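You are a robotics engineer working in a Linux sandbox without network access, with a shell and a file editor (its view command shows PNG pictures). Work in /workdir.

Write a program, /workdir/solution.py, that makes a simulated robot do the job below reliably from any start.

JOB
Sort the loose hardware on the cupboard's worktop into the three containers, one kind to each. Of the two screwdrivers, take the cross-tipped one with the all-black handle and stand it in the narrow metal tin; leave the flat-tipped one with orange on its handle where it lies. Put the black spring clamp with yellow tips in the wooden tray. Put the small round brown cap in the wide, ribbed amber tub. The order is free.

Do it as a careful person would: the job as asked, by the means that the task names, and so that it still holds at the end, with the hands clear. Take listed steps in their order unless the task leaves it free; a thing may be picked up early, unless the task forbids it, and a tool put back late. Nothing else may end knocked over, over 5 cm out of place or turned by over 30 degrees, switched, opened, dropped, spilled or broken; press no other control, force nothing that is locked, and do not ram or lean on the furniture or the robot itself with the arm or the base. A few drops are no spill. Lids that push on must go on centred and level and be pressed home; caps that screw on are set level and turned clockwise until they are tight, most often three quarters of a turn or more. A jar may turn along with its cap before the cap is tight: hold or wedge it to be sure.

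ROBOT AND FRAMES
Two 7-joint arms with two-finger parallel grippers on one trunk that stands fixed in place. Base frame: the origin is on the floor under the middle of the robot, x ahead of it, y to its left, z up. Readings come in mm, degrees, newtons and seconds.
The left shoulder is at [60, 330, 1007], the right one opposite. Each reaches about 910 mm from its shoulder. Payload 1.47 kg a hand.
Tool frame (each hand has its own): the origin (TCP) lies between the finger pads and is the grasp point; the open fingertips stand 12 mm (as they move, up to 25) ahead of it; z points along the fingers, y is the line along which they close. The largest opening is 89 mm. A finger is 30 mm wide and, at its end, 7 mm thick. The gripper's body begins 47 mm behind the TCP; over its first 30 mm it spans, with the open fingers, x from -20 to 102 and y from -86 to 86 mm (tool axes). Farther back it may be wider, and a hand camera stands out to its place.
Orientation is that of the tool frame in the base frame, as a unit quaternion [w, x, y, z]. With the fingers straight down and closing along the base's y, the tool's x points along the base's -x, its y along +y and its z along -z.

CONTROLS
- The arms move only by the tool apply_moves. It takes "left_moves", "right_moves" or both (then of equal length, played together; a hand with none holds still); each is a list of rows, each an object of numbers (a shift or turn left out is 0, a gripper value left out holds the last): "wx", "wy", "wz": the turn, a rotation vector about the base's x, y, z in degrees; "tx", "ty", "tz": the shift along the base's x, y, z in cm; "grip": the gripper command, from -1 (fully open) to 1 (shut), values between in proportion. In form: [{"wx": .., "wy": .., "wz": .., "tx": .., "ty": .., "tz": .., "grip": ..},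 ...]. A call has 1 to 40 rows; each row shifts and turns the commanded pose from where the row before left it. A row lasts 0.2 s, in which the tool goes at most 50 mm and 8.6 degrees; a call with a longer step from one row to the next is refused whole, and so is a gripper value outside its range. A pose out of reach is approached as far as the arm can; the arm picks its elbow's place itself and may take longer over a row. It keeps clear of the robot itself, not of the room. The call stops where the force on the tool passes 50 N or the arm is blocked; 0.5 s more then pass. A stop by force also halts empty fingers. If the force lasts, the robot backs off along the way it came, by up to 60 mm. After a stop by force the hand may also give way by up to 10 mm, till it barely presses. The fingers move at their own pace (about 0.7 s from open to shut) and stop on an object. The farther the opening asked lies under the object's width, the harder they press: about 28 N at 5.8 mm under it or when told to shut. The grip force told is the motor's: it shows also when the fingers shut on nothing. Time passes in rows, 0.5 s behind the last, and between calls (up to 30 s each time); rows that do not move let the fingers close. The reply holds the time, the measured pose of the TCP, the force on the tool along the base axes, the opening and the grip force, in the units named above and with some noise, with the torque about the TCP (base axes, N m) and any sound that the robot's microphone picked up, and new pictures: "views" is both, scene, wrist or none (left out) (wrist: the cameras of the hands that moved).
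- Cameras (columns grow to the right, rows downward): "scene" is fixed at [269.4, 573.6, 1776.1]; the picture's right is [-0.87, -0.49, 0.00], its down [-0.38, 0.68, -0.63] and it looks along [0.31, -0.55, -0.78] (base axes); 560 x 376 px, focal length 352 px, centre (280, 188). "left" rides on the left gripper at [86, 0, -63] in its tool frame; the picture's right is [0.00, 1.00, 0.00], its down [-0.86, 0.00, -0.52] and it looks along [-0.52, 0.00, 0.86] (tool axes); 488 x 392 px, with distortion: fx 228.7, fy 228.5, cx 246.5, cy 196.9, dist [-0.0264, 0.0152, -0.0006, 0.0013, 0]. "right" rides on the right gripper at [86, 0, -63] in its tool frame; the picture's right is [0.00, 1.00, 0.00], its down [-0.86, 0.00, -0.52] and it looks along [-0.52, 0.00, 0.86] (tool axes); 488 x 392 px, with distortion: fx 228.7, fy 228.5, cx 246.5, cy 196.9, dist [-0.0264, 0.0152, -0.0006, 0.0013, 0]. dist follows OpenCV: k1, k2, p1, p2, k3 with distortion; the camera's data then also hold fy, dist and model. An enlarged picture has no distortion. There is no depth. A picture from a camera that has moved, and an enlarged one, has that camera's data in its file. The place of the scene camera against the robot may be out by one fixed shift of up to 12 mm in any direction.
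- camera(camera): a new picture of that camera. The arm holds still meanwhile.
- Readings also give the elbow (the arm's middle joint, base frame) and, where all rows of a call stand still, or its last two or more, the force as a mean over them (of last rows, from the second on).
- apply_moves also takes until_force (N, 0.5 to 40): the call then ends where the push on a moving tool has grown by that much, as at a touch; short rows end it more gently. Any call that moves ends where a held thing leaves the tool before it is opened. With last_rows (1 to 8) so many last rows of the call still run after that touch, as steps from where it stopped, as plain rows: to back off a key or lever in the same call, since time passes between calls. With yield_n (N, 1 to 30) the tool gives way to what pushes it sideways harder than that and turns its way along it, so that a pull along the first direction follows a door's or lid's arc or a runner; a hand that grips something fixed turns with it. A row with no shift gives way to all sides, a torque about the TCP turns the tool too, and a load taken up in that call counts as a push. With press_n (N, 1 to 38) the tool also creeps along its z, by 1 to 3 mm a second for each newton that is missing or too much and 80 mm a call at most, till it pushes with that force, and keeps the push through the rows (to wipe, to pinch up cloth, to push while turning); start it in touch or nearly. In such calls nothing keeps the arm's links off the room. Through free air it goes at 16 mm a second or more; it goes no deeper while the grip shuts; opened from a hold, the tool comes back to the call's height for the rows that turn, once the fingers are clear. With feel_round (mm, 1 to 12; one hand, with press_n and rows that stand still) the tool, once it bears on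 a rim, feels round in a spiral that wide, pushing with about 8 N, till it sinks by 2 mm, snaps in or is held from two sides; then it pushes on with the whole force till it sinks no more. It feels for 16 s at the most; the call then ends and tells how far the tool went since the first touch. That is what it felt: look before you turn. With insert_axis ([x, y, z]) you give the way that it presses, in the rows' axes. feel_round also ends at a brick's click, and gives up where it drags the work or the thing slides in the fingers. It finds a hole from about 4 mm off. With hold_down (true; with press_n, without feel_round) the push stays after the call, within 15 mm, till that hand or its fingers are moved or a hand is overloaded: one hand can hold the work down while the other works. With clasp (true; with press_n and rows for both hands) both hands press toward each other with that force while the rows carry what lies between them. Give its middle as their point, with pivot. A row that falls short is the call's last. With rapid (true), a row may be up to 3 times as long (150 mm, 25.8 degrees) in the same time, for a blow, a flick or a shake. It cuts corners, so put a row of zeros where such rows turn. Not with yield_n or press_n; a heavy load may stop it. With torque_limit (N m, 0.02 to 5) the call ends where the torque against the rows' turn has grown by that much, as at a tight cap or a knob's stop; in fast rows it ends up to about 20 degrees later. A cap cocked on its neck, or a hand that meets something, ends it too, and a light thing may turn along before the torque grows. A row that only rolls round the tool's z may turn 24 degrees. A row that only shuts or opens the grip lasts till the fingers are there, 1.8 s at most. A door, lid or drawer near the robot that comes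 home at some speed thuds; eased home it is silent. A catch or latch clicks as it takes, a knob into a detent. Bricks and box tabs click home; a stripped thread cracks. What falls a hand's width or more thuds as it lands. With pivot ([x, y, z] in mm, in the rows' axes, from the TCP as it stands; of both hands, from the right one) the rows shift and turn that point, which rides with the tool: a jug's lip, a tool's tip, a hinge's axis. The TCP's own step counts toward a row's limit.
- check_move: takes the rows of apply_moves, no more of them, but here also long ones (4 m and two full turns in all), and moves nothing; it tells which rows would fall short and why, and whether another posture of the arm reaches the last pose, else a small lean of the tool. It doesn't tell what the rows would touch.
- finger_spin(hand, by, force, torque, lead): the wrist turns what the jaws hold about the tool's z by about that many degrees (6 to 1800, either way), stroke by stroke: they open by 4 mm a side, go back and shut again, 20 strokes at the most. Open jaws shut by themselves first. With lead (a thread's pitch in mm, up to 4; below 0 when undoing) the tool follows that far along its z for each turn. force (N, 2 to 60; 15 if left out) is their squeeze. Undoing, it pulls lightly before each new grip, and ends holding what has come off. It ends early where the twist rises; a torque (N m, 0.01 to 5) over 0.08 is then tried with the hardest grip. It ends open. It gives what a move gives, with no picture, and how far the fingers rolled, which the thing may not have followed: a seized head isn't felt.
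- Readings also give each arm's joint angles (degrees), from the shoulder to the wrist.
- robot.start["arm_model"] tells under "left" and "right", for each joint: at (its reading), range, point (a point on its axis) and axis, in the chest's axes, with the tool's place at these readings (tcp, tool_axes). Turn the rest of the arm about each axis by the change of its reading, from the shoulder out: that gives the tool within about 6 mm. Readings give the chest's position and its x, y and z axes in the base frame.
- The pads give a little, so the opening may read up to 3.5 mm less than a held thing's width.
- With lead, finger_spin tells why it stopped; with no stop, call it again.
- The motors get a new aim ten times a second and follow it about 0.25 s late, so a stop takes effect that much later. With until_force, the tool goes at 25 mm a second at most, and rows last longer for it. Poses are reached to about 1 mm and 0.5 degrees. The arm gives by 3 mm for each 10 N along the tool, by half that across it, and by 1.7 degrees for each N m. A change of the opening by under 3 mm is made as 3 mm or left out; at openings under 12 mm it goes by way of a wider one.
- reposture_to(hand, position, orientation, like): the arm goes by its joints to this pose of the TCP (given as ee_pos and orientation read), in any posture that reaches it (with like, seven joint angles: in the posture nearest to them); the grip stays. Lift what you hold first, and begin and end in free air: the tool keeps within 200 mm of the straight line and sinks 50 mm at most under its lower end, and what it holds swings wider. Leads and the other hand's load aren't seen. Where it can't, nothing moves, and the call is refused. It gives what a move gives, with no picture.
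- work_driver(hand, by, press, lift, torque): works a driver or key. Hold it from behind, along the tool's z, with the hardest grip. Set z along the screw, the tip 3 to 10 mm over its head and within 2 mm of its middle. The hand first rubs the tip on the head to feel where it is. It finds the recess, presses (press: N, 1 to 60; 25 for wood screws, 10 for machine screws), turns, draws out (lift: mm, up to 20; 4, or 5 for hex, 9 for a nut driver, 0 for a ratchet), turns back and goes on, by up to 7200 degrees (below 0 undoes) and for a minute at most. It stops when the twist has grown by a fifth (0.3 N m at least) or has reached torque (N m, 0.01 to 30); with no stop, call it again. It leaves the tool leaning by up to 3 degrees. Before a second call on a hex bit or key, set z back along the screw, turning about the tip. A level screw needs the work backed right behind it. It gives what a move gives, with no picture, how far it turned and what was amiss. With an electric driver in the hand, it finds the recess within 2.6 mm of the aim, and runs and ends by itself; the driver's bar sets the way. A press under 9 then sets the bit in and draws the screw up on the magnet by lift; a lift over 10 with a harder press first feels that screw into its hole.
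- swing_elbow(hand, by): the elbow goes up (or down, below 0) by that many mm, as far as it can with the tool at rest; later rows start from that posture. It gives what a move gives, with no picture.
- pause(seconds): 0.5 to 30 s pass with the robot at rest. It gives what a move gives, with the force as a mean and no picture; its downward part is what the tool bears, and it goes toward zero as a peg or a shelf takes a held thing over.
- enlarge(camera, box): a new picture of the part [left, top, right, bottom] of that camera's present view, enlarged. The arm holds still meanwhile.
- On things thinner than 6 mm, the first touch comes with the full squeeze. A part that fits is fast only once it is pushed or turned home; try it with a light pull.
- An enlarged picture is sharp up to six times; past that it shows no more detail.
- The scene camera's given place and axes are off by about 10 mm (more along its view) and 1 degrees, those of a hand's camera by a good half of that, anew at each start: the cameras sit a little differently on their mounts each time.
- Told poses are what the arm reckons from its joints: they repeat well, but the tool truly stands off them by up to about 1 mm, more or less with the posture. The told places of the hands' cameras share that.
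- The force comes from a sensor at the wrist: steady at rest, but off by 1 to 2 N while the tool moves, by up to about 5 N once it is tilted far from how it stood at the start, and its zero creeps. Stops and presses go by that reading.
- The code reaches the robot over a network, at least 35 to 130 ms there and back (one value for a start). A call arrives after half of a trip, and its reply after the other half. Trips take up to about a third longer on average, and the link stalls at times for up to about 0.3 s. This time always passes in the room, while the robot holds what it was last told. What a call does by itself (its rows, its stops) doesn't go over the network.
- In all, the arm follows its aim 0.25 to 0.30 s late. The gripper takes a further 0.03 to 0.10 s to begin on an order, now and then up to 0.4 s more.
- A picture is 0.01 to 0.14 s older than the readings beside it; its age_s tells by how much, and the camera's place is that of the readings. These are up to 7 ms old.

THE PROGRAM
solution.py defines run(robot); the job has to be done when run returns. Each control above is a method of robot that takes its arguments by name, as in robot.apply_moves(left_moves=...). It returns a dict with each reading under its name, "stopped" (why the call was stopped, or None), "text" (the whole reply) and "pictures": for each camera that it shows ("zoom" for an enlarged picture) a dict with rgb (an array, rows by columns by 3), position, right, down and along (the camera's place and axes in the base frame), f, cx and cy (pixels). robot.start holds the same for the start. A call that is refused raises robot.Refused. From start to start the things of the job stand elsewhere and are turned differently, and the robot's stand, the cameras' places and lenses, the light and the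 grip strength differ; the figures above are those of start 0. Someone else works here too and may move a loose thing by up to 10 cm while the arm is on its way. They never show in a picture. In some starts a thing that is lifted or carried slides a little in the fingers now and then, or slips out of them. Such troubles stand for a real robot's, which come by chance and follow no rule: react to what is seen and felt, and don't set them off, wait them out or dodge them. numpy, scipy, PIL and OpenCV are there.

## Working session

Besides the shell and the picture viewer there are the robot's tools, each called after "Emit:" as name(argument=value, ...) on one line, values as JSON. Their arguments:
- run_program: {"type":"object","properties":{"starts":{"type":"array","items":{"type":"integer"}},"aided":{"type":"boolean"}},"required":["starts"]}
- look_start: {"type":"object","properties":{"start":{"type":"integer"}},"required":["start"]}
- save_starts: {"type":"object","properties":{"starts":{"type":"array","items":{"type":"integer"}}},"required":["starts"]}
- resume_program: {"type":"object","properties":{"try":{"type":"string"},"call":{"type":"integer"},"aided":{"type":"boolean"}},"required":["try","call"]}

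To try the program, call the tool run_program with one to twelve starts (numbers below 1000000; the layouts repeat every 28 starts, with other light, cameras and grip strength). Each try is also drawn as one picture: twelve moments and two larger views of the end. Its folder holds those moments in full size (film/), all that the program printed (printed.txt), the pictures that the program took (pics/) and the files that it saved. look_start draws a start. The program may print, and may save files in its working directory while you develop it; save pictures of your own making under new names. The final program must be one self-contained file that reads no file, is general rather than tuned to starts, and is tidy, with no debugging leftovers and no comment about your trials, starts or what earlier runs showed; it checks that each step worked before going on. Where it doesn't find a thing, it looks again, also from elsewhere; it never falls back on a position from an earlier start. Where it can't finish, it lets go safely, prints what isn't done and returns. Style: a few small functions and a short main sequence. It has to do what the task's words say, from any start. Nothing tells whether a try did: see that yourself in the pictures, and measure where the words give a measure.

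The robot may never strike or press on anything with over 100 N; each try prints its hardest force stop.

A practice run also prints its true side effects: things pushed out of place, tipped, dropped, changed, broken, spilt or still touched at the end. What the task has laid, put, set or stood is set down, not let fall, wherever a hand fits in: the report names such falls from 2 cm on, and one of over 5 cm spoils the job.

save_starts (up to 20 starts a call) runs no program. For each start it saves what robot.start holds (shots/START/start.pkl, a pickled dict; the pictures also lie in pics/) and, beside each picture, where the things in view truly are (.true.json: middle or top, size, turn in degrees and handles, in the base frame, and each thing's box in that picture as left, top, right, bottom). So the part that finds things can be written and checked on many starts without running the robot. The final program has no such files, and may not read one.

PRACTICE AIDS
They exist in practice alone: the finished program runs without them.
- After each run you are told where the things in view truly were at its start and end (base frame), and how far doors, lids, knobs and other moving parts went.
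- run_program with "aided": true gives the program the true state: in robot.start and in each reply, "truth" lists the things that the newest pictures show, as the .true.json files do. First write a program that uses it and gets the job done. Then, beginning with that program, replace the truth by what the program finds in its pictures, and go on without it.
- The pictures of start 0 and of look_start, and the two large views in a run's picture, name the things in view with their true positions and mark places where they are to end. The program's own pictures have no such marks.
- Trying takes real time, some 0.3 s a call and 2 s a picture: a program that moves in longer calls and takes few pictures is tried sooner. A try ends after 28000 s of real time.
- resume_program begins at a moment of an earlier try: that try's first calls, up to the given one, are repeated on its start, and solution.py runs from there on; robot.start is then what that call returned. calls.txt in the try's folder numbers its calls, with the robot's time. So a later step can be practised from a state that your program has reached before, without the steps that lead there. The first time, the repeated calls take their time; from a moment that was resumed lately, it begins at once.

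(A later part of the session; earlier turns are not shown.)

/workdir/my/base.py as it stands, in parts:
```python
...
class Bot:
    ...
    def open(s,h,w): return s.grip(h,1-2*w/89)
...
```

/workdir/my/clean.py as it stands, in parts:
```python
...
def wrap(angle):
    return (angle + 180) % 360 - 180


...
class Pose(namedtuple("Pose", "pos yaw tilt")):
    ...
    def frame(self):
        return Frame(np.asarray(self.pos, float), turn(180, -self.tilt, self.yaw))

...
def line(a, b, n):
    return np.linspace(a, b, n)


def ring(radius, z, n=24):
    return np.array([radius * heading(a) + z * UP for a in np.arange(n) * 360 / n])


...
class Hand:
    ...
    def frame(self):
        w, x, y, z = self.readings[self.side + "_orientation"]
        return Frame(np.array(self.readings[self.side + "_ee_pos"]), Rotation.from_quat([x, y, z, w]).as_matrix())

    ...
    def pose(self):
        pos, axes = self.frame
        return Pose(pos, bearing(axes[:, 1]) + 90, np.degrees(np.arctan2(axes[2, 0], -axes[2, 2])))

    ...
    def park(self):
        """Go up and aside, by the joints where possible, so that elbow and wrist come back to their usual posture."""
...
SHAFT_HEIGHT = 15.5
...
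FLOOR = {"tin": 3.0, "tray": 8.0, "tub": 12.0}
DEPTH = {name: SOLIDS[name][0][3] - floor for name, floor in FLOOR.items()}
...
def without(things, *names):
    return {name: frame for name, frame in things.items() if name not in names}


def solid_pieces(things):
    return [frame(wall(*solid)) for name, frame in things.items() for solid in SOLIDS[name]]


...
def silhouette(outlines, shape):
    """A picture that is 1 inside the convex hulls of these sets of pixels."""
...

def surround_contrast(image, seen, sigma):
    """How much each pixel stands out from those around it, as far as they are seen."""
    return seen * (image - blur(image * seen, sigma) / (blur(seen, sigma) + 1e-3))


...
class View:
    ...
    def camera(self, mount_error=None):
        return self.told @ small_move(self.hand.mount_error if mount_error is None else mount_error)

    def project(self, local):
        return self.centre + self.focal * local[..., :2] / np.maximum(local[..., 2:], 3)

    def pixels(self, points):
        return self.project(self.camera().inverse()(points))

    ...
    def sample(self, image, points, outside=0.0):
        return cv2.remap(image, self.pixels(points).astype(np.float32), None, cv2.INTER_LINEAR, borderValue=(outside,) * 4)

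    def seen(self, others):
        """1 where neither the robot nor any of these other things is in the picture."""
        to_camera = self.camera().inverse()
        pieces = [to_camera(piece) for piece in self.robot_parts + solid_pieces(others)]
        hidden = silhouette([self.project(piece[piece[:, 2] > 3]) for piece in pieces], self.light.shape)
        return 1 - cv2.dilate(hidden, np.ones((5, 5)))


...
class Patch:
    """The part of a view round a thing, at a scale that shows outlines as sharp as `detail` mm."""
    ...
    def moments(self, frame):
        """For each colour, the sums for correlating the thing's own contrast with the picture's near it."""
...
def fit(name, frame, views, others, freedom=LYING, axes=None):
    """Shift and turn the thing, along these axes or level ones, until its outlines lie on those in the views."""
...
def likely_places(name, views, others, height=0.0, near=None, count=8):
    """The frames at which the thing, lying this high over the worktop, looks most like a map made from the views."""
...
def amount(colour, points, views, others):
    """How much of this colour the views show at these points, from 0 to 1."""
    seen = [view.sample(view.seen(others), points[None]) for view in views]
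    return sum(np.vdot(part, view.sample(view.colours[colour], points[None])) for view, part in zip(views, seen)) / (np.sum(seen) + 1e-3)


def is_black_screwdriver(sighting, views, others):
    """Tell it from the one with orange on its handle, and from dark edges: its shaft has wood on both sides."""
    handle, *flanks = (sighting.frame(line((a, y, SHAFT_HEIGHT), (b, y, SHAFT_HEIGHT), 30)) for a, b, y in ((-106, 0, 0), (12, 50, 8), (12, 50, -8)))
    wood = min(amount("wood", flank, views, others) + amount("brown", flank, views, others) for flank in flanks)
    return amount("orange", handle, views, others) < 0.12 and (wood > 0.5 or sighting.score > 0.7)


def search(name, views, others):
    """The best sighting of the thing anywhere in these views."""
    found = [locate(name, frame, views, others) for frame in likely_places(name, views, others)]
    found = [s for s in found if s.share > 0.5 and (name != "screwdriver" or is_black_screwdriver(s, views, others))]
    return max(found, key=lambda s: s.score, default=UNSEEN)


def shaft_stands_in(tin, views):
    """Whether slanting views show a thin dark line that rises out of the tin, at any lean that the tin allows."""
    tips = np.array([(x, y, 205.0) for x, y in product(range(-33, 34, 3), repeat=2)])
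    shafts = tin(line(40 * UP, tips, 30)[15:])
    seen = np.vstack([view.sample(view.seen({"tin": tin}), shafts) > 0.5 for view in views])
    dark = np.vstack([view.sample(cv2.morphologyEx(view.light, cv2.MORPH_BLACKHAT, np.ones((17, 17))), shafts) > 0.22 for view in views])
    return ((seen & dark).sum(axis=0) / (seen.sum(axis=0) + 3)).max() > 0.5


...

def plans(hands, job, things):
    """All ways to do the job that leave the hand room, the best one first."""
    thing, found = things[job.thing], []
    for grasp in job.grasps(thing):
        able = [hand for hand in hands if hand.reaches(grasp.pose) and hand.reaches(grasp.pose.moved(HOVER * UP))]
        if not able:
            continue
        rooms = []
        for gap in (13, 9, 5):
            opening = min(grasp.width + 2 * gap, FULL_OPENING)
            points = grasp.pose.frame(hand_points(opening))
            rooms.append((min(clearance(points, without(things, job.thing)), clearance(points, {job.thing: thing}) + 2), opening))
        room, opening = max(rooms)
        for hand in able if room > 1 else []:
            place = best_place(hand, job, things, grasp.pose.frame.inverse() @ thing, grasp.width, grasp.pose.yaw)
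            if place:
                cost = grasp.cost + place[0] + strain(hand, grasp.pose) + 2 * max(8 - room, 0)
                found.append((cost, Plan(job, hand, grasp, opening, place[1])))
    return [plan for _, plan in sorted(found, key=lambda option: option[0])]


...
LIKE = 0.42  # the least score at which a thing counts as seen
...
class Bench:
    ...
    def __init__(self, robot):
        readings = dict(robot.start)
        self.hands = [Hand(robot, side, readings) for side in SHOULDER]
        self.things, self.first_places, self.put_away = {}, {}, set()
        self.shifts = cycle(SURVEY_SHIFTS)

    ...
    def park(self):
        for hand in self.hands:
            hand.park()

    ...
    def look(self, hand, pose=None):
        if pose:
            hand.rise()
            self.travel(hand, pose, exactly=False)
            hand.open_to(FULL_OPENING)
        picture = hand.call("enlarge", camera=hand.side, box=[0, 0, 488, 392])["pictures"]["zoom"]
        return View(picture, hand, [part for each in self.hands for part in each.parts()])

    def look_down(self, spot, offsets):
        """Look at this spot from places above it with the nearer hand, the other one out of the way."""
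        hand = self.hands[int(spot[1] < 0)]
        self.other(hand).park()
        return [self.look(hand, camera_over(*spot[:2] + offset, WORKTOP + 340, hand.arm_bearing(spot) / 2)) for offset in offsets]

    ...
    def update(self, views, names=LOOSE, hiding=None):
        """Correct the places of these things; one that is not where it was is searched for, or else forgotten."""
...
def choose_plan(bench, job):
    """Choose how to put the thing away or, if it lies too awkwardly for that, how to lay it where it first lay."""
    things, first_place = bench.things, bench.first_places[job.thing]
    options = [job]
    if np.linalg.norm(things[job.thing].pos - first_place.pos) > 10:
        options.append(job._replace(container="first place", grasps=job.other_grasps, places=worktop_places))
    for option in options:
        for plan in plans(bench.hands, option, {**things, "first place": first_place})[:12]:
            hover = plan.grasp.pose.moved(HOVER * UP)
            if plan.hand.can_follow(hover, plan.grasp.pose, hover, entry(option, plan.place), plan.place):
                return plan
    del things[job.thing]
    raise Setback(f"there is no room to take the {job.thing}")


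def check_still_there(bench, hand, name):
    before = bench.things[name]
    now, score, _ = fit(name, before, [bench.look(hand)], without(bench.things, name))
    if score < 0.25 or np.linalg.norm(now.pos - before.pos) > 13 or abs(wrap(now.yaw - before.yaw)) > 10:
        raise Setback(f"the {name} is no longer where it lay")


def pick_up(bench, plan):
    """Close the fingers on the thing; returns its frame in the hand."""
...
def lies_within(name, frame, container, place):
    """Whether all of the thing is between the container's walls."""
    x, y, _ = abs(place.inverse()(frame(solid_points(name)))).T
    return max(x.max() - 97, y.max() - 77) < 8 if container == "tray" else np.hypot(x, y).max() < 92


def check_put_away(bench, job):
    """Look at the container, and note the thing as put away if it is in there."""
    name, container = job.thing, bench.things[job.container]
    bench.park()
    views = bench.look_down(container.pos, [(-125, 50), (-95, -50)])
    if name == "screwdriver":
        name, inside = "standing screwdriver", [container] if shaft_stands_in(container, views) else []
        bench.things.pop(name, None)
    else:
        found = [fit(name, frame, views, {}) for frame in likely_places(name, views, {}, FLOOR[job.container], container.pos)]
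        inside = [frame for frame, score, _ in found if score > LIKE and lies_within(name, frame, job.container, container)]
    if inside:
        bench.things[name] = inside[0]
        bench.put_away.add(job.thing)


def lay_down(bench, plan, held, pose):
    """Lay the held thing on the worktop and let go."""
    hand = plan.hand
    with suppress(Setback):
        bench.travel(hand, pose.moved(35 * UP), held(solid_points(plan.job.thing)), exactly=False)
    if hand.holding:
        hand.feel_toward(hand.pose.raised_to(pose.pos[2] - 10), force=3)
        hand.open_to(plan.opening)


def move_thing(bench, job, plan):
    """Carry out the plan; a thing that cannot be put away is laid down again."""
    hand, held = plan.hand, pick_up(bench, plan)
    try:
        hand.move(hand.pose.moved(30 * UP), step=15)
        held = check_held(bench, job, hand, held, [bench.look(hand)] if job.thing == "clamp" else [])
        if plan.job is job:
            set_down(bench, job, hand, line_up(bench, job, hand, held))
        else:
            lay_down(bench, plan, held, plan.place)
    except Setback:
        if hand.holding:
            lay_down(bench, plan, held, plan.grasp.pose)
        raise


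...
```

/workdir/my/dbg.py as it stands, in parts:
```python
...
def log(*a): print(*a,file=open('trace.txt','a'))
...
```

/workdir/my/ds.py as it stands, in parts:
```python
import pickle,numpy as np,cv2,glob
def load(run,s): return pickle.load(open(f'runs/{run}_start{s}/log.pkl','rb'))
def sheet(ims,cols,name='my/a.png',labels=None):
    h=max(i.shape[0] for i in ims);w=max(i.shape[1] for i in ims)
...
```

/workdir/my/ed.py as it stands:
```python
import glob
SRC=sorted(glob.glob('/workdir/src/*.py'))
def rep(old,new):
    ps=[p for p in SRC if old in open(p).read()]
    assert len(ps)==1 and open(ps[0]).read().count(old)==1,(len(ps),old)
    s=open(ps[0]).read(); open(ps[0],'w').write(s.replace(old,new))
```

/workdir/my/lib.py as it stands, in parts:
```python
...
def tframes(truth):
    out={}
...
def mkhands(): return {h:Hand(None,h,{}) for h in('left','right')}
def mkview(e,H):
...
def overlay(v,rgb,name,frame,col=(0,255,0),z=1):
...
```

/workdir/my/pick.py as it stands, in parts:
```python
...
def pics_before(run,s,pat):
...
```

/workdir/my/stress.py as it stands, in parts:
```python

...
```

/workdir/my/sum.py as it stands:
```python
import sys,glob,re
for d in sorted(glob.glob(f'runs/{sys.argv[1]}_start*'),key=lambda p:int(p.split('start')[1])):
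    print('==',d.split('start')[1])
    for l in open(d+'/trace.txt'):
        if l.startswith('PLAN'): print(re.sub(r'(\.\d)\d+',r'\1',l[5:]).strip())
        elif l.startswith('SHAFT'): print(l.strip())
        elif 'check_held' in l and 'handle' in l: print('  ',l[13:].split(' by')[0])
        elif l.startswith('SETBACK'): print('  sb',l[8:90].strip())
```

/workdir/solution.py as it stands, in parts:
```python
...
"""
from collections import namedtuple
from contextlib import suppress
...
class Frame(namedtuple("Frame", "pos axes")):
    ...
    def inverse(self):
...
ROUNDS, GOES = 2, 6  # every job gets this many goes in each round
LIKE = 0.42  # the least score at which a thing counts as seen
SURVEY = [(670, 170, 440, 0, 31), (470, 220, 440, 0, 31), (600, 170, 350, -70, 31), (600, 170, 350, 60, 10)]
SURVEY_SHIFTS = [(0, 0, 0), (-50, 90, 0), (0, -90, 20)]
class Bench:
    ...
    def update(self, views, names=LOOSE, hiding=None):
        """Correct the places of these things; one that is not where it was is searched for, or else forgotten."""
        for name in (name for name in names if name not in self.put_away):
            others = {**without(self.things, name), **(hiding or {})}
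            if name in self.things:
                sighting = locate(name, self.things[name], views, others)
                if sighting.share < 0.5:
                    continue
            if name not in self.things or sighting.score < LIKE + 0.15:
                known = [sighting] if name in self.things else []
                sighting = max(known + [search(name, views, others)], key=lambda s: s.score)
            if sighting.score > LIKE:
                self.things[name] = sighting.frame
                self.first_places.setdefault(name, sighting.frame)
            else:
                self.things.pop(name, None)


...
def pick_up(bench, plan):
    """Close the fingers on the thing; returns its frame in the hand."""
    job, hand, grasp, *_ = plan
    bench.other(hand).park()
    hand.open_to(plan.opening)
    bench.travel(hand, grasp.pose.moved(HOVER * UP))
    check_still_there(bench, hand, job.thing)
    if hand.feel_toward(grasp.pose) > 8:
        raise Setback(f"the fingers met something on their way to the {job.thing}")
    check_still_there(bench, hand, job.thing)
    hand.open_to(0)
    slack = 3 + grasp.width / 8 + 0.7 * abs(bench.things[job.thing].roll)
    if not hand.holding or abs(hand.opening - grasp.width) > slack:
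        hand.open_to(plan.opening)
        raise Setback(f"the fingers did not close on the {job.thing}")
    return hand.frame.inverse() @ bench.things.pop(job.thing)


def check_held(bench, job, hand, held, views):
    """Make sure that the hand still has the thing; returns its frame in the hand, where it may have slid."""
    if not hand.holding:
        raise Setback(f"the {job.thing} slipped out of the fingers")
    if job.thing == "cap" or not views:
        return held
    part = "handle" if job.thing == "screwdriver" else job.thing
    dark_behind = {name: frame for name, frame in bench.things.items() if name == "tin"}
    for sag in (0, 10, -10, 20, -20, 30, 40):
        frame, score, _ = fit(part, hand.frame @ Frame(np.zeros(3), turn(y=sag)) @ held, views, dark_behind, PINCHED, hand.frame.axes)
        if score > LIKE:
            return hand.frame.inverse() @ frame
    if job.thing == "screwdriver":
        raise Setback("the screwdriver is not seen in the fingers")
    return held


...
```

```bash
cd /workdir && python - <<'EOF'
exec(open('my/ed.py').read())
rep('''def surround_contrast(''','''def in_front(corners, near=3.0):
    """The corners of what is left of a convex piece, given in a camera's frame, when all behind the lens is cut off."""
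    front, back = corners[corners[:, 2] > near], corners[corners[:, 2] <= near]
    span = back[:, None] - front
    return np.vstack([front, *(front + span * (near - front[:, 2:]) / span[..., 2:])])


def surround_contrast(''')
rep('''        pieces = [to_camera(piece) for piece in self.robot_parts + solid_pieces(others)]
        hidden = silhouette([self.project(piece[piece[:, 2] > 3]) for piece in pieces], self.light.shape)
''','''        pieces = [in_front(to_camera(piece)) for piece in self.robot_parts + solid_pieces(others)]
        hidden = silhouette(map(self.project, pieces), self.light.shape)
''')
s=open('src/c_sight.py').read()
a=s.index('def is_black_screwdriver'); b=s.index('def search(')
s=s[:a]+'''def is_black_screwdriver(sighting, views, others):
    """Tell it from the one with orange on its handle, and from dark edges: there is wood beside its shaft and behind its butt."""
    def share(colours, a, b):
        points = sighting.frame(line((*a, SHAFT_HEIGHT), (*b, SHAFT_HEIGHT), 30))
        return sum(amount(colour, points, views, others) for colour in colours)

    around = [((12, 8), (50, 8)), ((12, -8), (50, -8)), ((-118, -8), (-118, 8))]
    on_wood = np.median([share(("wood", "brown"), *ends) for ends in around]) > 0.5
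    return share(("orange",), (-106, 0), (0, 0)) < 0.12 and (on_wood or sighting.score > 0.7)


'''+s[b:]
a=s.index('def shaft_stands_in')
s=s[:a]+'''def floor_is_covered(tin, views):
    """Whether something dark hides the tin's shiny floor in these views from above."""
    floor, lights = tin(np.vstack([ring(radius, FLOOR["tin"]) for radius in (4, 9, 14, 19)])), []
    for view in views:
        rays = view.camera().pos - floor
        at_rim = floor + rays * DEPTH["tin"] / rays[:, 2:]
        lights.extend(view.sample(view.light, floor[None])[0, np.linalg.norm((at_rim - tin.pos)[:, :2], axis=1) < 25])
    return len(lights) > 0 and np.mean(lights) < -0.9
'''
open('src/c_sight.py','w').write(s)
rep('''    now, score, _ = fit(name, before, [bench.look(hand)], without(bench.things, name))
    if score < 0.25 or np.linalg.norm(now.pos - before.pos) > 13 or abs(wrap(now.yaw - before.yaw)) > 10:
''','''    now, score, share = fit(name, before, [bench.look(hand)], without(bench.things, name))
    if share > 0.3 and (score < 0.25 or np.linalg.norm(now.pos - before.pos) > 13 or abs(wrap(now.yaw - before.yaw)) > 10):
''')
rep('''def plans(hands, job, things):
    """All ways to do the job that leave the hand room, the best one first."""''','''def plans(hands, job, things, failed):
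    """All ways to do the job that leave the hand room, the best one first; grasps like those that failed come later."""''')
rep('''        room, opening = max(rooms)
''','''        room, opening = max(rooms)
        failures = sum(np.linalg.norm(pose.pos - grasp.pose.pos) < 9 and abs(wrap(pose.yaw - grasp.pose.yaw)) < 25 for pose in failed)
''')
rep('''+ 2 * max(8 - room, 0)
''','''+ 2 * max(8 - room, 0) + 8 * failures
''')
rep('''self.things, self.first_places, self.put_away = {}, {}, set()''','''self.things, self.first_places, self.put_away, self.failed_grasps = {}, {}, set(), []''')
rep('''{**things, "first place": first_place})[:12]''','''{**things, "first place": first_place}, bench.failed_grasps)[:12]''')
rep('''    hand, held = plan.hand, pick_up(bench, plan)
    try:
''','''    hand = plan.hand
    try:
        held = pick_up(bench, plan)
    except Setback:
        bench.failed_grasps.append(plan.grasp.pose)
        raise
    try:
''')
s=open('src/e_main.py').read()
a=s.index('def check_put_away'); b=s.index('def lay_down')
s=s[:a]+'''def check_put_away(bench, job):
    """Look at the container, and note the thing as put away if it is in there."""
    bench.park()
    views = bench.look_down(bench.things[job.container].pos, [(-110, 0), (-50, 0)])
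    name = "standing screwdriver" if job.container == "tin" else job.thing
    bench.things.pop(name, None)
    bench.update(views, [job.container])
    container = bench.things.get(job.container)
    if container is None:
        return
    if job.container == "tin":
        inside = [container] if floor_is_covered(container, views) else []
    else:
        found = [fit(name, frame, views, {}) for frame in likely_places(name, views, {}, FLOOR[job.container], container.pos)]
        inside = [frame for frame, score, _ in found if score > LIKE and lies_within(name, frame, job.container, container)]
    if inside:
        bench.things[name] = inside[0]
        bench.put_away.add(job.thing)


'''+s[b:]
open('src/e_main.py','w').write(s)
EOF
cat > my/mk.sh <<'EOF'
cd /workdir; cat src/a_head.py src/b_hand.py src/c_sight.py src/d_jobs.py src/e_main.py > my/clean.py
if [ "$1" = final ]; then cp my/clean.py solution.py; else cat my/clean.py my/dbg.py | sed 's/^    return len(lights) > 0 and np.mean(lights) < -0.9/    log("SHAFT %.2f %d"%(np.mean(lights),len(lights))); return len(lights) > 0 and np.mean(lights) < -0.9/' > solution.py; fi; python -m py_compile solution.py; rm -rf __pycache__; wc -l my/clean.py
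EOF
sh my/mk.sh; cat > my/t17.py <<'EOF'
exec(open('my/lib.py').read()); exec(open('my/pick.py').read())
import glob
def prep(run,s):
    L=load(run,s); H=mkhands()
    for e in L[:8]:
        if 'cal' in e: H[e['cam']].mount_error=e['cal']
    for e in (L[0],L[4]): mkview(e,H)
    return L,H
for s in (24,8):
    L,H=prep('015',s); i=pics_before('015',s,'SETBACK the cap is no')[0]; T=tframes(L[i]['truth'])
    for k in (i-1,i): t0=time.time(); print(fit('cap',T['cap'],[mkview(L[k],H)],without(T,'cap'))[1:],round(time.time()-t0,2))
L,H=prep('015',8); i=pics_before('015',8,'was not found')[0]; T=tframes(L[i]['truth'])
print(search('screwdriver',[mkview(e,H) for e in L[i-7:i+1]],without(T,'screwdriver'))[1:])
# false finds when the screwdriver is hidden from the search
for run,s in [('013',x) for x in (4,8,10,17,18,22,23,24,25,26,27)]+[('015',6),('014',1),('014',2),('014',3)]:
    L,H=prep(run,s); V=[mkview(e,H) for e in L[:8]]; T=tframes(L[7]['truth'])
    fs=search('flat screwdriver',V,T); T['flat screwdriver']=fs.frame
    a=search('screwdriver',V,without(T,'screwdriver')); b=search('screwdriver',V,T); c=search('clamp',V,T); d=search('cap',V,T)
    print(s,'%.2f absent: %.2f %.2f %.2f'%(a.score,b.score,c.score,d.score),end=' | ')
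EOF
python my/t17.py; rm -f trace.txt
```

```text
1077 my/clean.py
(np.float32(0.922919), np.float32(0.49332833)) 0.02
(0.0, 0.0) 0.02
(np.float32(0.88771564), np.float32(0.7756092)) 0.02
(0.0, 0.0) 0.02
(np.float32(0.6803431), np.float32(0.9163572))
4 0.65 absent: 0.41 0.00 0.32 | 8 0.65 absent: 0.00 0.00 0.48 | 10 0.72 absent: 0.36 0.00 0.27 | 17 0.64 absent: 0.00 0.00 0.37 | 18 0.68 absent: 0.42 0.00 0.35 | 22 0.61 absent: 0.00 0.00 0.33 | 23 0.69 absent: 0.34 0.00 0.36 | 24 0.69 absent: 0.57 0.00 0.40 | 25 0.62 absent: 0.25 0.00 0.37 | 26 0.76 absent: 0.51 0.00 0.39 | 27 0.77 absent: 0.32 0.00 0.39 | 6 0.74 absent: 0.51 0.00 0.34 | 1 0.76 absent: 0.00 0.00 0.47 | 2 0.58 absent: 0.30 0.00 0.39 | 3 0.73 absent: 0.00 0.00 0.45 | 
```

```bash
cd /workdir && cat > my/t18.py <<'EOF'
exec(open('my/t17.py').read().split("for s in (24,8)")[0])
ims=[]
for run,s,name in [('013',24,'screwdriver'),('013',26,'screwdriver'),('015',6,'screwdriver'),('013',8,'cap'),('014',1,'cap'),('014',3,'cap')]:
    L,H=prep(run,s); V=[mkview(e,H) for e in L[:8]]; T=tframes(L[7]['truth'])
    T['flat screwdriver']=search('flat screwdriver',V,T).frame
    b=search(name,V,T); print(s,name,round(b.score,2),b.frame.pos.round(),round(b.frame.yaw),round(b.frame.pitch),'true %.2f'%search(name,V,without(T,name)).score)
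    k=min(range(8),key=lambda k:np.linalg.norm(V[k].pixels(b.frame.pos)-V[k].centre))
    ims.append(overlay(V[k],L[k]['pic']['rgb'],name,b.frame))
sheet(ims,3)
EOF
python my/t18.py; rm -f trace.txt
```

```text
24 screwdriver 0.57 [790. -35. 850.] 91 0 true 0.69
26 screwdriver 0.51 [ 728. -440.  850.] 168 0 true 0.76
6 screwdriver 0.51 [853.  21. 850.] 91 0 true 0.74
8 cap 0.48 [846.  49. 850.] 0 0 true 0.80
1 cap 0.47 [921.  11. 850.] 0 0 true 0.83
3 cap 0.45 [848.  41. 850.] 0 0 true 0.78
```

View /workdir/my/a.png

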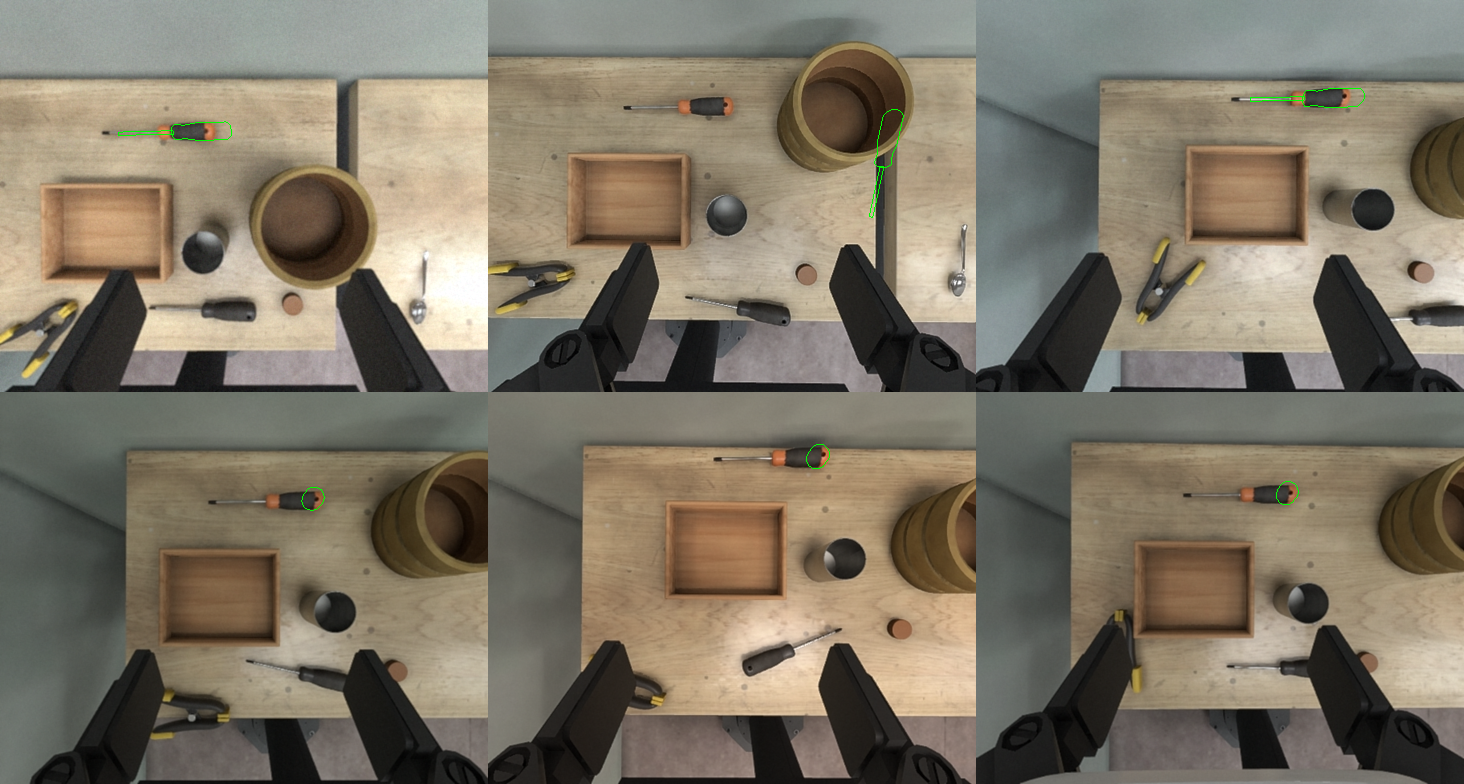

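```bash
cd /workdir && sed -n 6,13p my/lib.py; for d in runs/013_start24 runs/015_start6 runs/013_start8 runs/014_start1; do grep "fit flat" $d/trace.txt | head -3 | cut -c1-60; done; cat > my/t19.py <<'EOF'
exec(open('my/t17.py').read().split("for s in (24,8)")[0])
for run,s in [('013',24),('015',6)]:
    L,H=prep(run,s); V=[mkview(e,H) for e in L[:8]]; T=tframes(L[7]['truth']); print(list(T))
    r=search('flat screwdriver',V,T); print(r.score,r.frame.pos,r.frame.yaw)
EOF
python my/t19.py; rm -f trace.txt
```

```text
def tframes(truth):
    out={}
    for t in sorted(truth.values(),key=lambda t:'centre' in t):
        n=NAMES.get(t['name'])
        if n:
            c=t.get('centre',t.get('top')); f=lying(c[0],c[1],t['yaw'] if 'centre' in t else 90)
            out[n]=Frame(f((8,-22.5,0)),f.axes) if n=='clamp' else f
    return out
  fit flat screwdriver 0.55/1.0 [788 -3 850 91] d [3 1 0 0 0
  fit flat screwdriver 0.10/1.0 [793 -115 850 -85] d [-5 1 0
  fit flat screwdriver 0.00/1.0 [464 -93 850 89] d [0 1 0 0 
  fit flat screwdriver 0.53/1.0 [850 51 850 93] d [2 2 0 0 0
  fit flat screwdriver 0.25/1.0 [857 -66 850 -86] d [0 2 0 0
  fit flat screwdriver 0.00/1.0 [453 -187 850 94] d [2 0 0 0
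  fit flat screwdriver 0.58/1.0 [837 143 850 92] d [2 1 0 0 
  fit flat screwdriver 0.25/1.0 [842 28 850 -84] d [-1 2 0 0
  fit flat screwdriver 0.00/1.0 [826 -395 850 175] d [11 0 0
  fit flat screwdriver 0.32/1.0 [914 104 850 93] d [2 -5 0 0
  fit flat screwdriver 0.20/1.0 [929 -13 850 -83] d [1 2 0 0
  fit flat screwdriver 0.00/1.0 [585 -347 850 174] d [48 2 0
['screwdriver', 'tin', 'clamp', 'tray', 'cap', 'tub', 'flat screwdriver']
0.0 [ 780.4 -348.7  850. ] 175.7592364440245
['screwdriver', 'tin', 'clamp', 'tray', 'cap', 'flat screwdriver', 'tub']
0.0 [ 569.5 -394.7  850. ] 174.1359857708805
```

```bash
cd /workdir && cat > my/t19.py <<'EOF'
exec(open('my/t17.py').read().split("for s in (24,8)")[0])
import clean as C
print(sys.modules.get('clean') is not None, fit.__module__)
def cors(name,frame,V,o):
    P=[p for p in (Patch(v,v.seen(o),name,frame,6) for v in V) if p.share>0.2]; P=sorted(P,key=lambda p:p.depth/p.share)[:4]
    both,own,shown=sum(p.moments(frame) for p in P).T
    return (both/np.sqrt(own*(shown+0.02*own)+1e-6)).round(2)
for run,s in [('013',x) for x in (4,8,10,17,18,22,23,24,25,26,27)]+[('015',6),('014',1),('014',2),('014',3)]:
    L,H=prep(run,s); V=[mkview(e,H) for e in L[:8]]; T=tframes(L[7]['truth']); o=without(T,'flat screwdriver')
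    r=search('flat screwdriver',V,o); print(s,round(r.score,2),cors('flat screwdriver',r.frame,V,o),cors('screwdriver',search('screwdriver',V,without(T,'screwdriver')).frame,V,without(T,'screwdriver')))
EOF
head -4 my/lib.py; sed -i '/^import clean\|^print(sys/d' my/t19.py; python my/t19.py; rm -f trace.txt
```

```text
import sys,time;sys.path.insert(0,'my')
from ds import *
np.set_printoptions(precision=1,suppress=True,linewidth=170)
exec(''.join(open(f'src/{n}.py').read() for n in('a_head','b_hand','c_sight')))
4 0.61 [0.6 0.6 0.7] [0.7 0.6]
8 0.57 [0.6 0.5 0.7] [0.8 0.6]
10 0.49 [0.6 0.3 0.6] [0.8 0.6]
17 0.5 [0.5 0.4 0.6] [0.6 0.6]
18 0.64 [0.6 0.6 0.7] [0.7 0.6]
22 0.52 [0.6 0.4 0.6] [0.7 0.6]
23 0.64 [0.6 0.6 0.8] [0.6 0.8]
24 0.55 [0.6 0.5 0.6] [0.7 0.7]
25 0.57 [0.6 0.4 0.7] [0.7 0.6]
26 0.61 [0.6 0.6 0.6] [0.8 0.8]
27 0.58 [0.6 0.5 0.6] [0.8 0.8]
6 0.53 [0.5 0.4 0.6] [0.8 0.7]
1 0.32 [0.5 0.1 0.4] [0.8 0.7]
2 0.58 [0.5 0.5 0.7] [0.5 0.6]
3 0.56 [0.6 0.4 0.7] [0.8 0.7]
```

```bash
cd /workdir && python - <<'EOF'
exec(open('my/ed.py').read())
rep('''share(("orange",), (-106, 0), (0, 0))''','''share(("orange",), (-106, 0), (30, 0))''')
EOF
cat > my/t20.py <<'EOF'
exec(open('my/t17.py').read().split("for s in (24,8)")[0])
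for run,s in [('013',x) for x in (4,8,10,17,18,22,23,24,25,26,27)]+[('015',6),('014',1),('014',2),('014',3)]:
    L,H=prep(run,s); V=[mkview(e,H) for e in L[:8]]; T=tframes(L[7]['truth']); U=without(T,'flat screwdriver')
    a=search('screwdriver',V,without(U,'screwdriver')); b=search('screwdriver',V,U); c=search('cap',V,U); d=search('cap',V,T)
    o=amount('orange',a.frame(line((-106,0,15),(30,0,15),30)),V,{})
    print(s,'%.2f o%.2f absent: %.2f %.2f %.2f'%(a.score,o,b.score,c.score,d.score),b.frame.pos[:2].round() if b.score>.4 else '',end=' | ')
EOF
python my/t20.py; rm -f trace.txt
```

```text
4 0.65 o0.00 absent: 0.00 0.32 0.29  | 8 0.65 o0.00 absent: 0.41 0.48 0.29 [ 681. -395.] | 10 0.72 o0.00 absent: 0.36 0.35 0.35  | 17 0.64 o0.00 absent: 0.20 0.37 0.24  | 18 0.68 o0.00 absent: 0.42 0.35 0.28 [ 524. -391.] | 22 0.61 o0.00 absent: 0.00 0.33 0.24  | 23 0.69 o0.00 absent: 0.34 0.36 0.29  | 24 0.69 o0.00 absent: 0.14 0.40 0.39  | 25 0.62 o0.00 absent: 0.25 0.37 0.28  | 26 0.76 o0.00 absent: 0.37 0.39 0.27  | 27 0.77 o0.00 absent: 0.19 0.39 0.25  | 6 0.74 o0.00 absent: 0.38 0.34 0.28  | 1 0.76 o0.00 absent: 0.00 0.47 0.26  | 2 0.58 o0.00 absent: 0.00 0.39 0.27  | 3 0.73 o0.00 absent: 0.00 0.45 0.26  | 
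```

```bash
cd /workdir && python - <<'EOF'
exec(open('my/ed.py').read())
rep('''LIKE = 0.42  # the least score at which a thing counts as seen
''','''LIKE = defaultdict(lambda: 0.42, {"cap": 0.52, "flat screwdriver": 0.3})  # the least score at which a thing counts as seen
''')
rep('from collections import namedtuple','from collections import defaultdict, namedtuple')
rep('sighting.score < LIKE + 0.15','sighting.score < LIKE[name] + 0.15')
rep('''if sighting.score > LIKE:
                self.things''','''if sighting.score > LIKE[name]:
                self.things''')
rep('''        if score > LIKE:
''','''        if score > LIKE[part]:
''')
rep('if score > LIKE and lies','if score > LIKE[name] and lies')
rep('''    slack = 3 + grasp.width / 8 + 0.7 * abs(bench.things[job.thing].roll)
    if not hand.holding or abs(hand.opening - grasp.width) > slack:
''','''    thing = bench.things.pop(job.thing)
    if not hand.holding or abs(hand.opening - grasp.width) > 3 + grasp.width / 8 + 0.7 * abs(thing.roll):
''')
rep('''    return hand.frame.inverse() @ bench.things.pop(job.thing)''','''    return hand.frame.inverse() @ thing''')
EOF
sh my/mk.sh && cat my/stress.py >> solution.py
```

```text
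1077 my/clean.py
```

Emit:
run_program(starts=[24,8,9,12,14,16], aided=true)

```text
start 24: the program ran to its end; ended at 476 s after 340 calls; force stops 0; side effects: none; picture: runs/016_start24/film.png
truly, at the start (base frame, mm): cross screwdriver middle [460.0, -84.0, 865.0], turned 90.0 degrees; swab tin top [590.0, -104.0, 853.0], turned 90.0 degrees; spring clamp middle [437.0, 227.0, 863.0], turned -49.0 degrees; wooden tray top [610.0, 76.0, 858.0], turned 88.0 degrees; lid middle [470.0, -254.0, 858.0], turned 90.0 degrees; swab tin middle [590.0, -104.0, 900.0], turned 90.0 degrees; amber glue tub middle [630.0, -264.0, 907.0], turned 90.0 degrees; wooden tray middle [610.0, 76.0, 875.0], turned 90.0 degrees
truly, at the end (base frame, mm): cross screwdriver middle [582.0, -108.0, 955.0], turned -145.0 degrees; swab tin top [590.0, -104.0, 853.0], turned 90.0 degrees; spring clamp middle [590.0, 76.0, 871.0], turned -90.0 degrees; wooden tray top [610.0, 76.0, 858.0], turned 88.0 degrees; lid middle [650.0, -262.0, 870.0], turned 83.0 degrees; wax tub top [632.0, -263.0, 862.0], turned 90.0 degrees; teaspoon middle [500.0, -500.0, 857.0], turned 170.0 degrees
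truly, parts that move: left glue cupboard door turns from 0 (shut) to 108 (open) degrees: 0 at the start, 0 to 0 on the way, 0 at the end; right glue cupboard door turns from 0 (shut) to 108 (open) degrees: 0 at the start, 0 to 0 on the way, 0 at the end
sb: X clamp
sb: X cap
sb: X screwdriver

start 8: the program ran to its end; ended at 695 s after 488 calls; force stops 0; side effects: none; picture: runs/016_start8/film.png
truly, at the start (base frame, mm): cross screwdriver middle [517.0, 77.0, 865.0], turned 79.0 degrees; swab tin top [640.0, 42.0, 853.0], turned 90.0 degrees; spring clamp middle [463.0, 283.0, 864.0], turned -89.0 degrees; wooden tray top [660.0, 222.0, 858.0], turned 88.0 degrees; lid middle [520.0, -108.0, 858.0], turned 90.0 degrees; wax tub top [787.0, -156.0, 862.0], turned -128.0 degrees; swab tin middle [640.0, 42.0, 900.0], turned 90.0 degrees
truly, at the end (base frame, mm): cross screwdriver middle [634.0, 41.0, 955.0], turned 156.0 degrees; swab tin top [642.0, 37.0, 853.0], turned 91.0 degrees; spring clamp middle [626.0, 225.0, 871.0], turned -91.0 degrees; wooden tray top [660.0, 222.0, 858.0], turned 88.0 degrees; lid middle [822.0, -147.0, 870.0], turned 104.0 degrees; wax tub top [787.0, -156.0, 862.0], turned -128.0 degrees; teaspoon middle [550.0, -550.0, 857.0], turned 170.0 degrees
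truly, parts that move: left glue cupboard door turns from 0 (shut) to 108 (open) degrees: 0 at the start, 0 to 0 on the way, 0 at the end; right glue cupboard door turns from 0 (shut) to 108 (open) degrees: 0 at the start, 0 to 0 on the way, 0 at the end
sb: X clamp
sb: the clamp is no longer where it lay
sb: X cap
sb: X screwdriver
sb: the right hand did not arrive (stopped in row 2 ..slip

start 9: the program ran to its end; ended at 1461 s after 1016 calls; force stops 0; side effects: glue refill/cap on the floor; picture: runs/016_start9/film.png
truly, at the start (base frame, mm): cross screwdriver middle [510.0, 79.0, 865.0], turned 90.0 degrees; swab tin top [640.0, 59.0, 853.0], turned 90.0 degrees; spring clamp middle [479.0, 318.0, 863.0], turned 126.0 degrees; wooden tray top [660.0, 239.0, 858.0], turned 88.0 degrees; lid middle [520.0, -91.0, 858.0], turned 90.0 degrees; wax tub top [821.0, -219.0, 862.0], turned -12.0 degrees; swab tin middle [640.0, 59.0, 900.0], turned 90.0 degrees
truly, at the end (base frame, mm): cross screwdriver middle [632.0, 64.0, 955.0], turned 155.0 degrees; swab tin top [639.0, 60.0, 853.0], turned 90.0 degrees; spring clamp middle [643.0, 245.0, 871.0], turned 102.0 degrees; wooden tray top [665.0, 244.0, 858.0], turned 91.0 degrees; lid middle [557.0, -363.0, 8.0], turned -1.0 degrees; wax tub top [821.0, -219.0, 862.0], turned -12.0 degrees; teaspoon middle [550.0, -500.0, 857.0], turned 170.0 degrees
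truly, parts that move: left glue cupboard door turns from 0 (shut) to 108 (open) degrees: 0 at the start, 0 to 0 on the way, 0 at the end; right glue cupboard door turns from 0 (shut) to 108 (open) degrees: 0 at the start, 0 to 0 on the way, 0 at the end
sb: X clamp
sb: the clamp or the tray was not found
sb: the clamp or the tray was not found
sb: the clamp or the tray was not found
sb: the clamp or the tray was not found
sb: the clamp or the tray was not found
sb: X cap
sb: the cap or the tub was not found
sb: the cap or the tub was not found
sb: the cap or the tub was not found
sb: the cap or the tub was not found
sb: the cap or the tub was not found
sb: X screwdriver
sb: the clamp or the tray was not found
sb: the clamp or the tray was not found
sb: the cap or the tub was not found
sb: the cap or the tub was not found
sb: the cap or the tub was not found
sb: the cap or the tub was not found
sb: the cap or the tub was not found
sb: the cap or the tub was not found
Not done: the cap is not in the tub (the cap or the tub was not found).

start 12: the program ran to its end; ended at 1398 s after 1006 calls; force stops 0; side effects: none; picture: runs/016_start12/film.png
truly, at the start (base frame, mm): cross screwdriver middle [460.0, -10.0, 865.0], turned -99.0 degrees; swab tin top [643.0, -50.0, 853.0], turned 90.0 degrees; spring clamp middle [420.0, 271.0, 864.0], turned -62.0 degrees; wooden tray top [663.0, 130.0, 858.0], turned 88.0 degrees; lid middle [523.0, -200.0, 858.0], turned 90.0 degrees; wax tub top [767.0, -292.0, 862.0], turned 103.0 degrees; wooden tray middle [663.0, 130.0, 875.0], turned 90.0 degrees; swab tin middle [643.0, -50.0, 900.0], turned 90.0 degrees
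truly, at the end (base frame, mm): cross screwdriver middle [541.0, -59.0, 865.0], turned -70.0 degrees; swab tin top [643.0, -50.0, 853.0], turned 90.0 degrees; spring clamp middle [629.0, 134.0, 871.0], turned -91.0 degrees; wooden tray top [663.0, 130.0, 858.0], turned 88.0 degrees; lid middle [792.0, -290.0, 870.0], turned 95.0 degrees; wax tub top [768.0, -292.0, 862.0], turned 103.0 degrees; teaspoon middle [500.0, -550.0, 857.0], turned 170.0 degrees
truly, parts that move: left glue cupboard door turns from 0 (shut) to 108 (open) degrees: 0 at the start, 0 to 0 on the way, 0 at the end; right glue cupboard door turns from 0 (shut) to 108 (open) degrees: 0 at the start, 0 to 0 on the way, 0 at the end
sb: X clamp
sb: X cap
sb: X screwdriver
sb: the right arm has no free way
sb: the right arm has no free way
sb: the right arm has no free way
sb: the right arm has no free way
sb: the right arm has no free way
sb: the right arm has no free way
sb: the right arm has no free way
sb: the right arm has no free way
sb: the right arm has no free way
sb: the right arm has no free way
sb: the right arm has no free way
Not done: the screwdriver is not in the tin (the right arm has no free way).

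start 14: the program ran to its end; ended at 667 s after 442 calls; force stops 0; side effects: none; picture: runs/016_start14/film.png
truly, at the start (base frame, mm): cross screwdriver middle [460.0, 24.0, 865.0], turned 90.0 degrees; swab tin top [590.0, 4.0, 853.0], turned 90.0 degrees; spring clamp middle [560.0, 358.0, 863.0], turned -160.0 degrees; wooden tray top [610.0, 184.0, 858.0], turned 88.0 degrees; lid middle [470.0, -146.0, 858.0], turned 90.0 degrees; swab tin middle [590.0, 4.0, 900.0], turned 90.0 degrees; wooden tray middle [610.0, 184.0, 875.0], turned 90.0 degrees
truly, at the end (base frame, mm): cross screwdriver middle [585.0, 2.0, 955.0], turned -139.0 degrees; swab tin top [590.0, 3.0, 853.0], turned 90.0 degrees; spring clamp middle [622.0, 186.0, 871.0], turned -89.0 degrees; wooden tray top [610.0, 184.0, 858.0], turned 88.0 degrees; lid middle [775.0, -248.0, 870.0], turned 101.0 degrees; teaspoon middle [500.0, -550.0, 857.0], turned 170.0 degrees
truly, parts that move: right glue cupboard door turns from 0 (shut) to 108 (open) degrees: 0 at the start, 0 to 0 on the way, 0 at the end
sb: the fingers met something on their way to the cl
sb: X clamp
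sb: X cap
sb: X screwdriver

start 16: the program ran to its end; ended at 540 s after 364 calls; force stops 0; side effects: none; picture: runs/016_start16/film.png
truly, at the start (base frame, mm): cross screwdriver middle [487.0, -124.0, 865.0], turned 100.0 degrees; swab tin top [640.0, -167.0, 853.0], turned 90.0 degrees; spring clamp middle [507.0, 306.0, 863.0], turned 60.0 degrees; wooden tray top [660.0, 13.0, 858.0], turned 88.0 degrees; lid middle [520.0, -317.0, 858.0], turned 90.0 degrees; wax tub top [796.0, -298.0, 862.0], turned 7.0 degrees; swab tin middle [640.0, -167.0, 900.0], turned 90.0 degrees; wooden tray middle [660.0, 13.0, 875.0], turned 90.0 degrees
truly, at the end (base frame, mm): cross screwdriver middle [631.0, -169.0, 955.0], turned -153.0 degrees; swab tin top [639.0, -167.0, 853.0], turned 90.0 degrees; spring clamp middle [634.0, 26.0, 871.0], turned 93.0 degrees; wooden tray top [659.0, 19.0, 858.0], turned 86.0 degrees; lid middle [827.0, -296.0, 870.0], turned 94.0 degrees; wax tub top [797.0, -298.0, 862.0], turned 7.0 degrees
truly, parts that move: right glue cupboard door turns from 0 (shut) to 108 (open) degrees: 0 at the start, 0 to 0 on the way, 0 at the end
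sb: the fingers met something on their way to the cl
sb: X clamp
sb: X cap
sb: X screwdriver
```

```bash
cd /workdir && python my/sum.py 016 | grep -v "sb X"
```

```text
== 8
clamp tray left [439 276 876 -88 12] 58.0 84.0 -> [650 216 884 270 12]
clamp tray left [461 225 876 -57 12] 58.0 84.0 -> [650 216 884 270 12]
  sb the clamp is no longer where it lay
clamp tray left [506 257 876 -48 12] 58.0 84.0 -> [648 216 884 270 12]
cap tub right [515 -110 880 15 21] 38 64 -> [806 -151 892 13 21]
cap tub right [659 -140 880 0 25] 38 64 -> [815 -150 892 13 25]
screwdriver tin left [522 101 880 78 -16] 6 32 -> [625 50 983 -26 74]
SHAFT -0.37 102
screwdriver first place right [545 75 883 6 30] 32 58 -> [497 -16 883 77 33]
  sb the right hand did not arrive (stopped in row 2 (right hand): the held thing left
SHAFT -0.39 105
screwdriver first place right [562 71 882 8 30] 32 50 -> [501 1 883 77 34]
SHAFT -0.35 106
screwdriver tin left [523 102 879 76 -8] 6 32 -> [628 44 981 -27 82]
   0.76/0.8 [657 30 1084 -39] d [3 0 -3 0 2 0] 
SHAFT -1.29 106
== 9
clamp tray left [490 343 876 306 12] 58.0 84.0 -> [653 257 884 -90 12]
  sb the clamp or the tray was not found
  sb the clamp or the tray was not found
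  sb the clamp or the tray was not found
  sb the clamp or the tray was not found
  sb the clamp or the tray was not found
cap tub right [513 -93 880 15 29] 38 64 -> [855 -212 892 8 29]
  sb the cap or the tub was not found
  sb the cap or the tub was not found
  sb the cap or the tub was not found
  sb the cap or the tub was not found
  sb the cap or the tub was not found
screwdriver tin left [514 109 880 89 -16] 6 32 -> [628 67 983 -25 74]
SHAFT -0.39 106
screwdriver first place left [555 71 883 19 15] 32 58 -> [515 137 883 269 15]
SHAFT -0.41 108
screwdriver tin left [516 61 880 -91 -16] 6 32 -> [628 66 983 -25 74]
   0.75/0.8 [657 53 1076 162] d [-5 0 -2 0 -1 0] 
SHAFT -1.29 108
  sb the clamp or the tray was not found
  sb the clamp or the tray was not found
clamp tray left [575 260 923 294 12] 26.0 52.0 -> [668 213 944 -71 3]
  sb the cap or the tub was not found
  sb the cap or the tub was not found
  sb the cap or the tub was not found
  sb the cap or the tub was not found
  sb the cap or the tub was not found
  sb the cap or the tub was not found
== 12
clamp tray left [404 253 876 -62 12] 58.0 84.0 -> [654 123 884 270 12]
clamp tray left [519 139 878 -83 24] 58.0 68.0 -> [652 126 886 270 24]
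cap tub right [521 -200 880 0 17] 38 64 -> [784 -290 892 3 17]
cap tub right [595 -239 880 0 17] 38 64 -> [787 -291 892 3 17]
screwdriver tin right [457 -38 880 -99 -16] 6 32 -> [630 -56 983 26 74]
SHAFT -0.46 101
screwdriver tin right [515 -74 880 -69 -16] 6 32 -> [630 -56 983 26 74]
   0.78/0.8 [659 -40 1075 13] d [-6 0 -3 0 2 0] 
  sb the right arm has no free way
SHAFT -0.47 100
screwdriver tin right [518 -76 880 -69 -16] 6 32 -> [629 -56 983 26 74]
   0.81/0.8 [658 -40 1075 24] d [-7 0 -2 0 2 0] 
  sb the right arm has no free way
SHAFT -0.46 98
screwdriver tin right [521 -76 880 -69 -16] 6 32 -> [629 -56 983 26 74]
   0.78/0.8 [659 -42 1075 8] d [-7 0 -2 0 2 0] 
  sb the right arm has no free way
SHAFT -0.44 100
screwdriver tin right [524 -75 880 -69 -16] 6 32 -> [629 -56 983 26 74]
   0.81/0.8 [659 -41 1074 27] d [-7 0 -3 0 3 0] 
  sb the right arm has no free way
SHAFT -0.46 101
screwdriver tin right [527 -77 880 -69 -16] 6 32 -> [629 -56 983 26 74]
   0.78/0.8 [659 -40 1074 10] d [-7 0 -2 0 2 0] 
  sb the right arm has no free way
SHAFT -0.46 99
screwdriver tin right [530 -77 880 -69 -16] 6 32 -> [630 -56 983 26 74]
   0.73/0.7 [657 -40 1080 35] d [-1 0 0 0 1 0] 
  sb the right arm has no free way
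SHAFT -0.44 97
screwdriver tin right [534 -81 880 -70 -16] 6 32 -> [630 -56 983 26 74]
   0.82/0.8 [657 -40 1074 20] d [-7 0 -2 0 3 0] 
  sb the right arm has no free way
SHAFT -0.45 98
screwdriver tin right [537 -80 880 -70 -16] 6 32 -> [629 -56 983 26 74]
   0.80/0.8 [657 -42 1076 10] d [-6 0 -2 0 1 0] 
  sb the right arm has no free way
SHAFT -0.46 100
screwdriver tin right [540 -81 880 -70 -16] 6 32 -> [630 -56 983 26 74]
   0.84/0.8 [658 -42 1074 25] d [-7 0 -2 0 3 0] 
  sb the right arm has no free way
SHAFT -0.46 99
screwdriver tin right [547 -92 880 -70 -16] 6 24 -> [630 -56 993 26 74]
   0.77/0.8 [660 -41 1076 3] d [-5 0 -3 0 1 0] 
  sb the right arm has no free way
SHAFT -0.46 101
screwdriver tin right [550 -93 880 -70 -16] 6 16 -> [630 -56 993 26 74]
   0.70/0.8 [661 -41 1076 -112] d [-5 0 -4 0 -1 0] 
  sb the right arm has no free way
SHAFT -0.45 96
== 14
clamp tray left [540 373 876 20 12] 58.0 84.0 -> [610 198 884 -90 12]
  sb the fingers met something on their way to the clamp
clamp tray left [597 355 876 -115 12] 58.0 84.0 -> [612 174 884 270 12]
clamp tray left [604 320 911 -109 36] 60.0 86.0 -> [605 178 894 269 7]
cap tub right [469 -146 880 0 17] 38 64 -> [771 -246 892 7 17]
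cap tub right [587 -199 880 0 17] 38 64 -> [775 -248 892 7 17]
screwdriver tin left [464 51 880 90 -16] 6 32 -> [578 10 983 -32 74]
SHAFT -0.37 109
screwdriver first place left [515 3 877 207 0] 32 58 -> [464 -24 880 269 -3]
SHAFT -0.36 110
screwdriver tin left [467 49 880 89 -16] 6 32 -> [580 11 983 -32 74]
   0.91/0.8 [609 -8 1076 -44] d [-5 0 -4 0 3 0] 
SHAFT -1.28 111
== 16
clamp tray left [532 308 876 240 12] 58.0 84.0 -> [650 31 884 270 12]
  sb the fingers met something on their way to the clamp
clamp tray left [612 258 876 18 12] 58.0 84.0 -> [658 3 884 270 12]
clamp tray left [642 132 912 -41 12] 58.7 84.7 -> [650 45 894 90 -11]
cap tub right [516 -317 880 0 21] 38 64 -> [817 -297 892 2 21]
cap tub right [616 -310 880 0 21] 38 64 -> [821 -296 892 3 21]
screwdriver tin right [483 -96 880 100 -16] 6 32 -> [627 -171 983 16 74]
SHAFT -0.37 109
screwdriver tin right [517 -86 880 86 -16] 6 32 -> [626 -171 983 16 74]
   0.62/0.8 [654 -163 1075 -119] d [-7 0 0 0 0 0] 
SHAFT -1.27 109
== 24
clamp tray left [426 209 876 -49 12] 58.0 84.0 -> [611 69 884 -90 12]
clamp tray left [470 101 878 -53 36] 58.0 76.0 -> [611 77 886 -90 36]
cap tub right [469 -257 880 45 17] 38 64 -> [652 -263 892 6 17]
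cap tub right [477 -226 880 -60 17] 38 64 -> [650 -263 892 7 17]
screwdriver tin right [463 -55 880 89 -16] 6 32 -> [576 -110 983 23 74]
SHAFT -0.32 110
screwdriver tin right [436 0 880 65 -16] 6 32 -> [577 -110 983 23 74]
   0.68/0.8 [613 -95 1074 29] d [-7 0 -8 0 3 0] 
   0.64/0.9 [603 -99 1081 -156] d [1 0 1 0 -2 0] 
SHAFT -1.18 111
```

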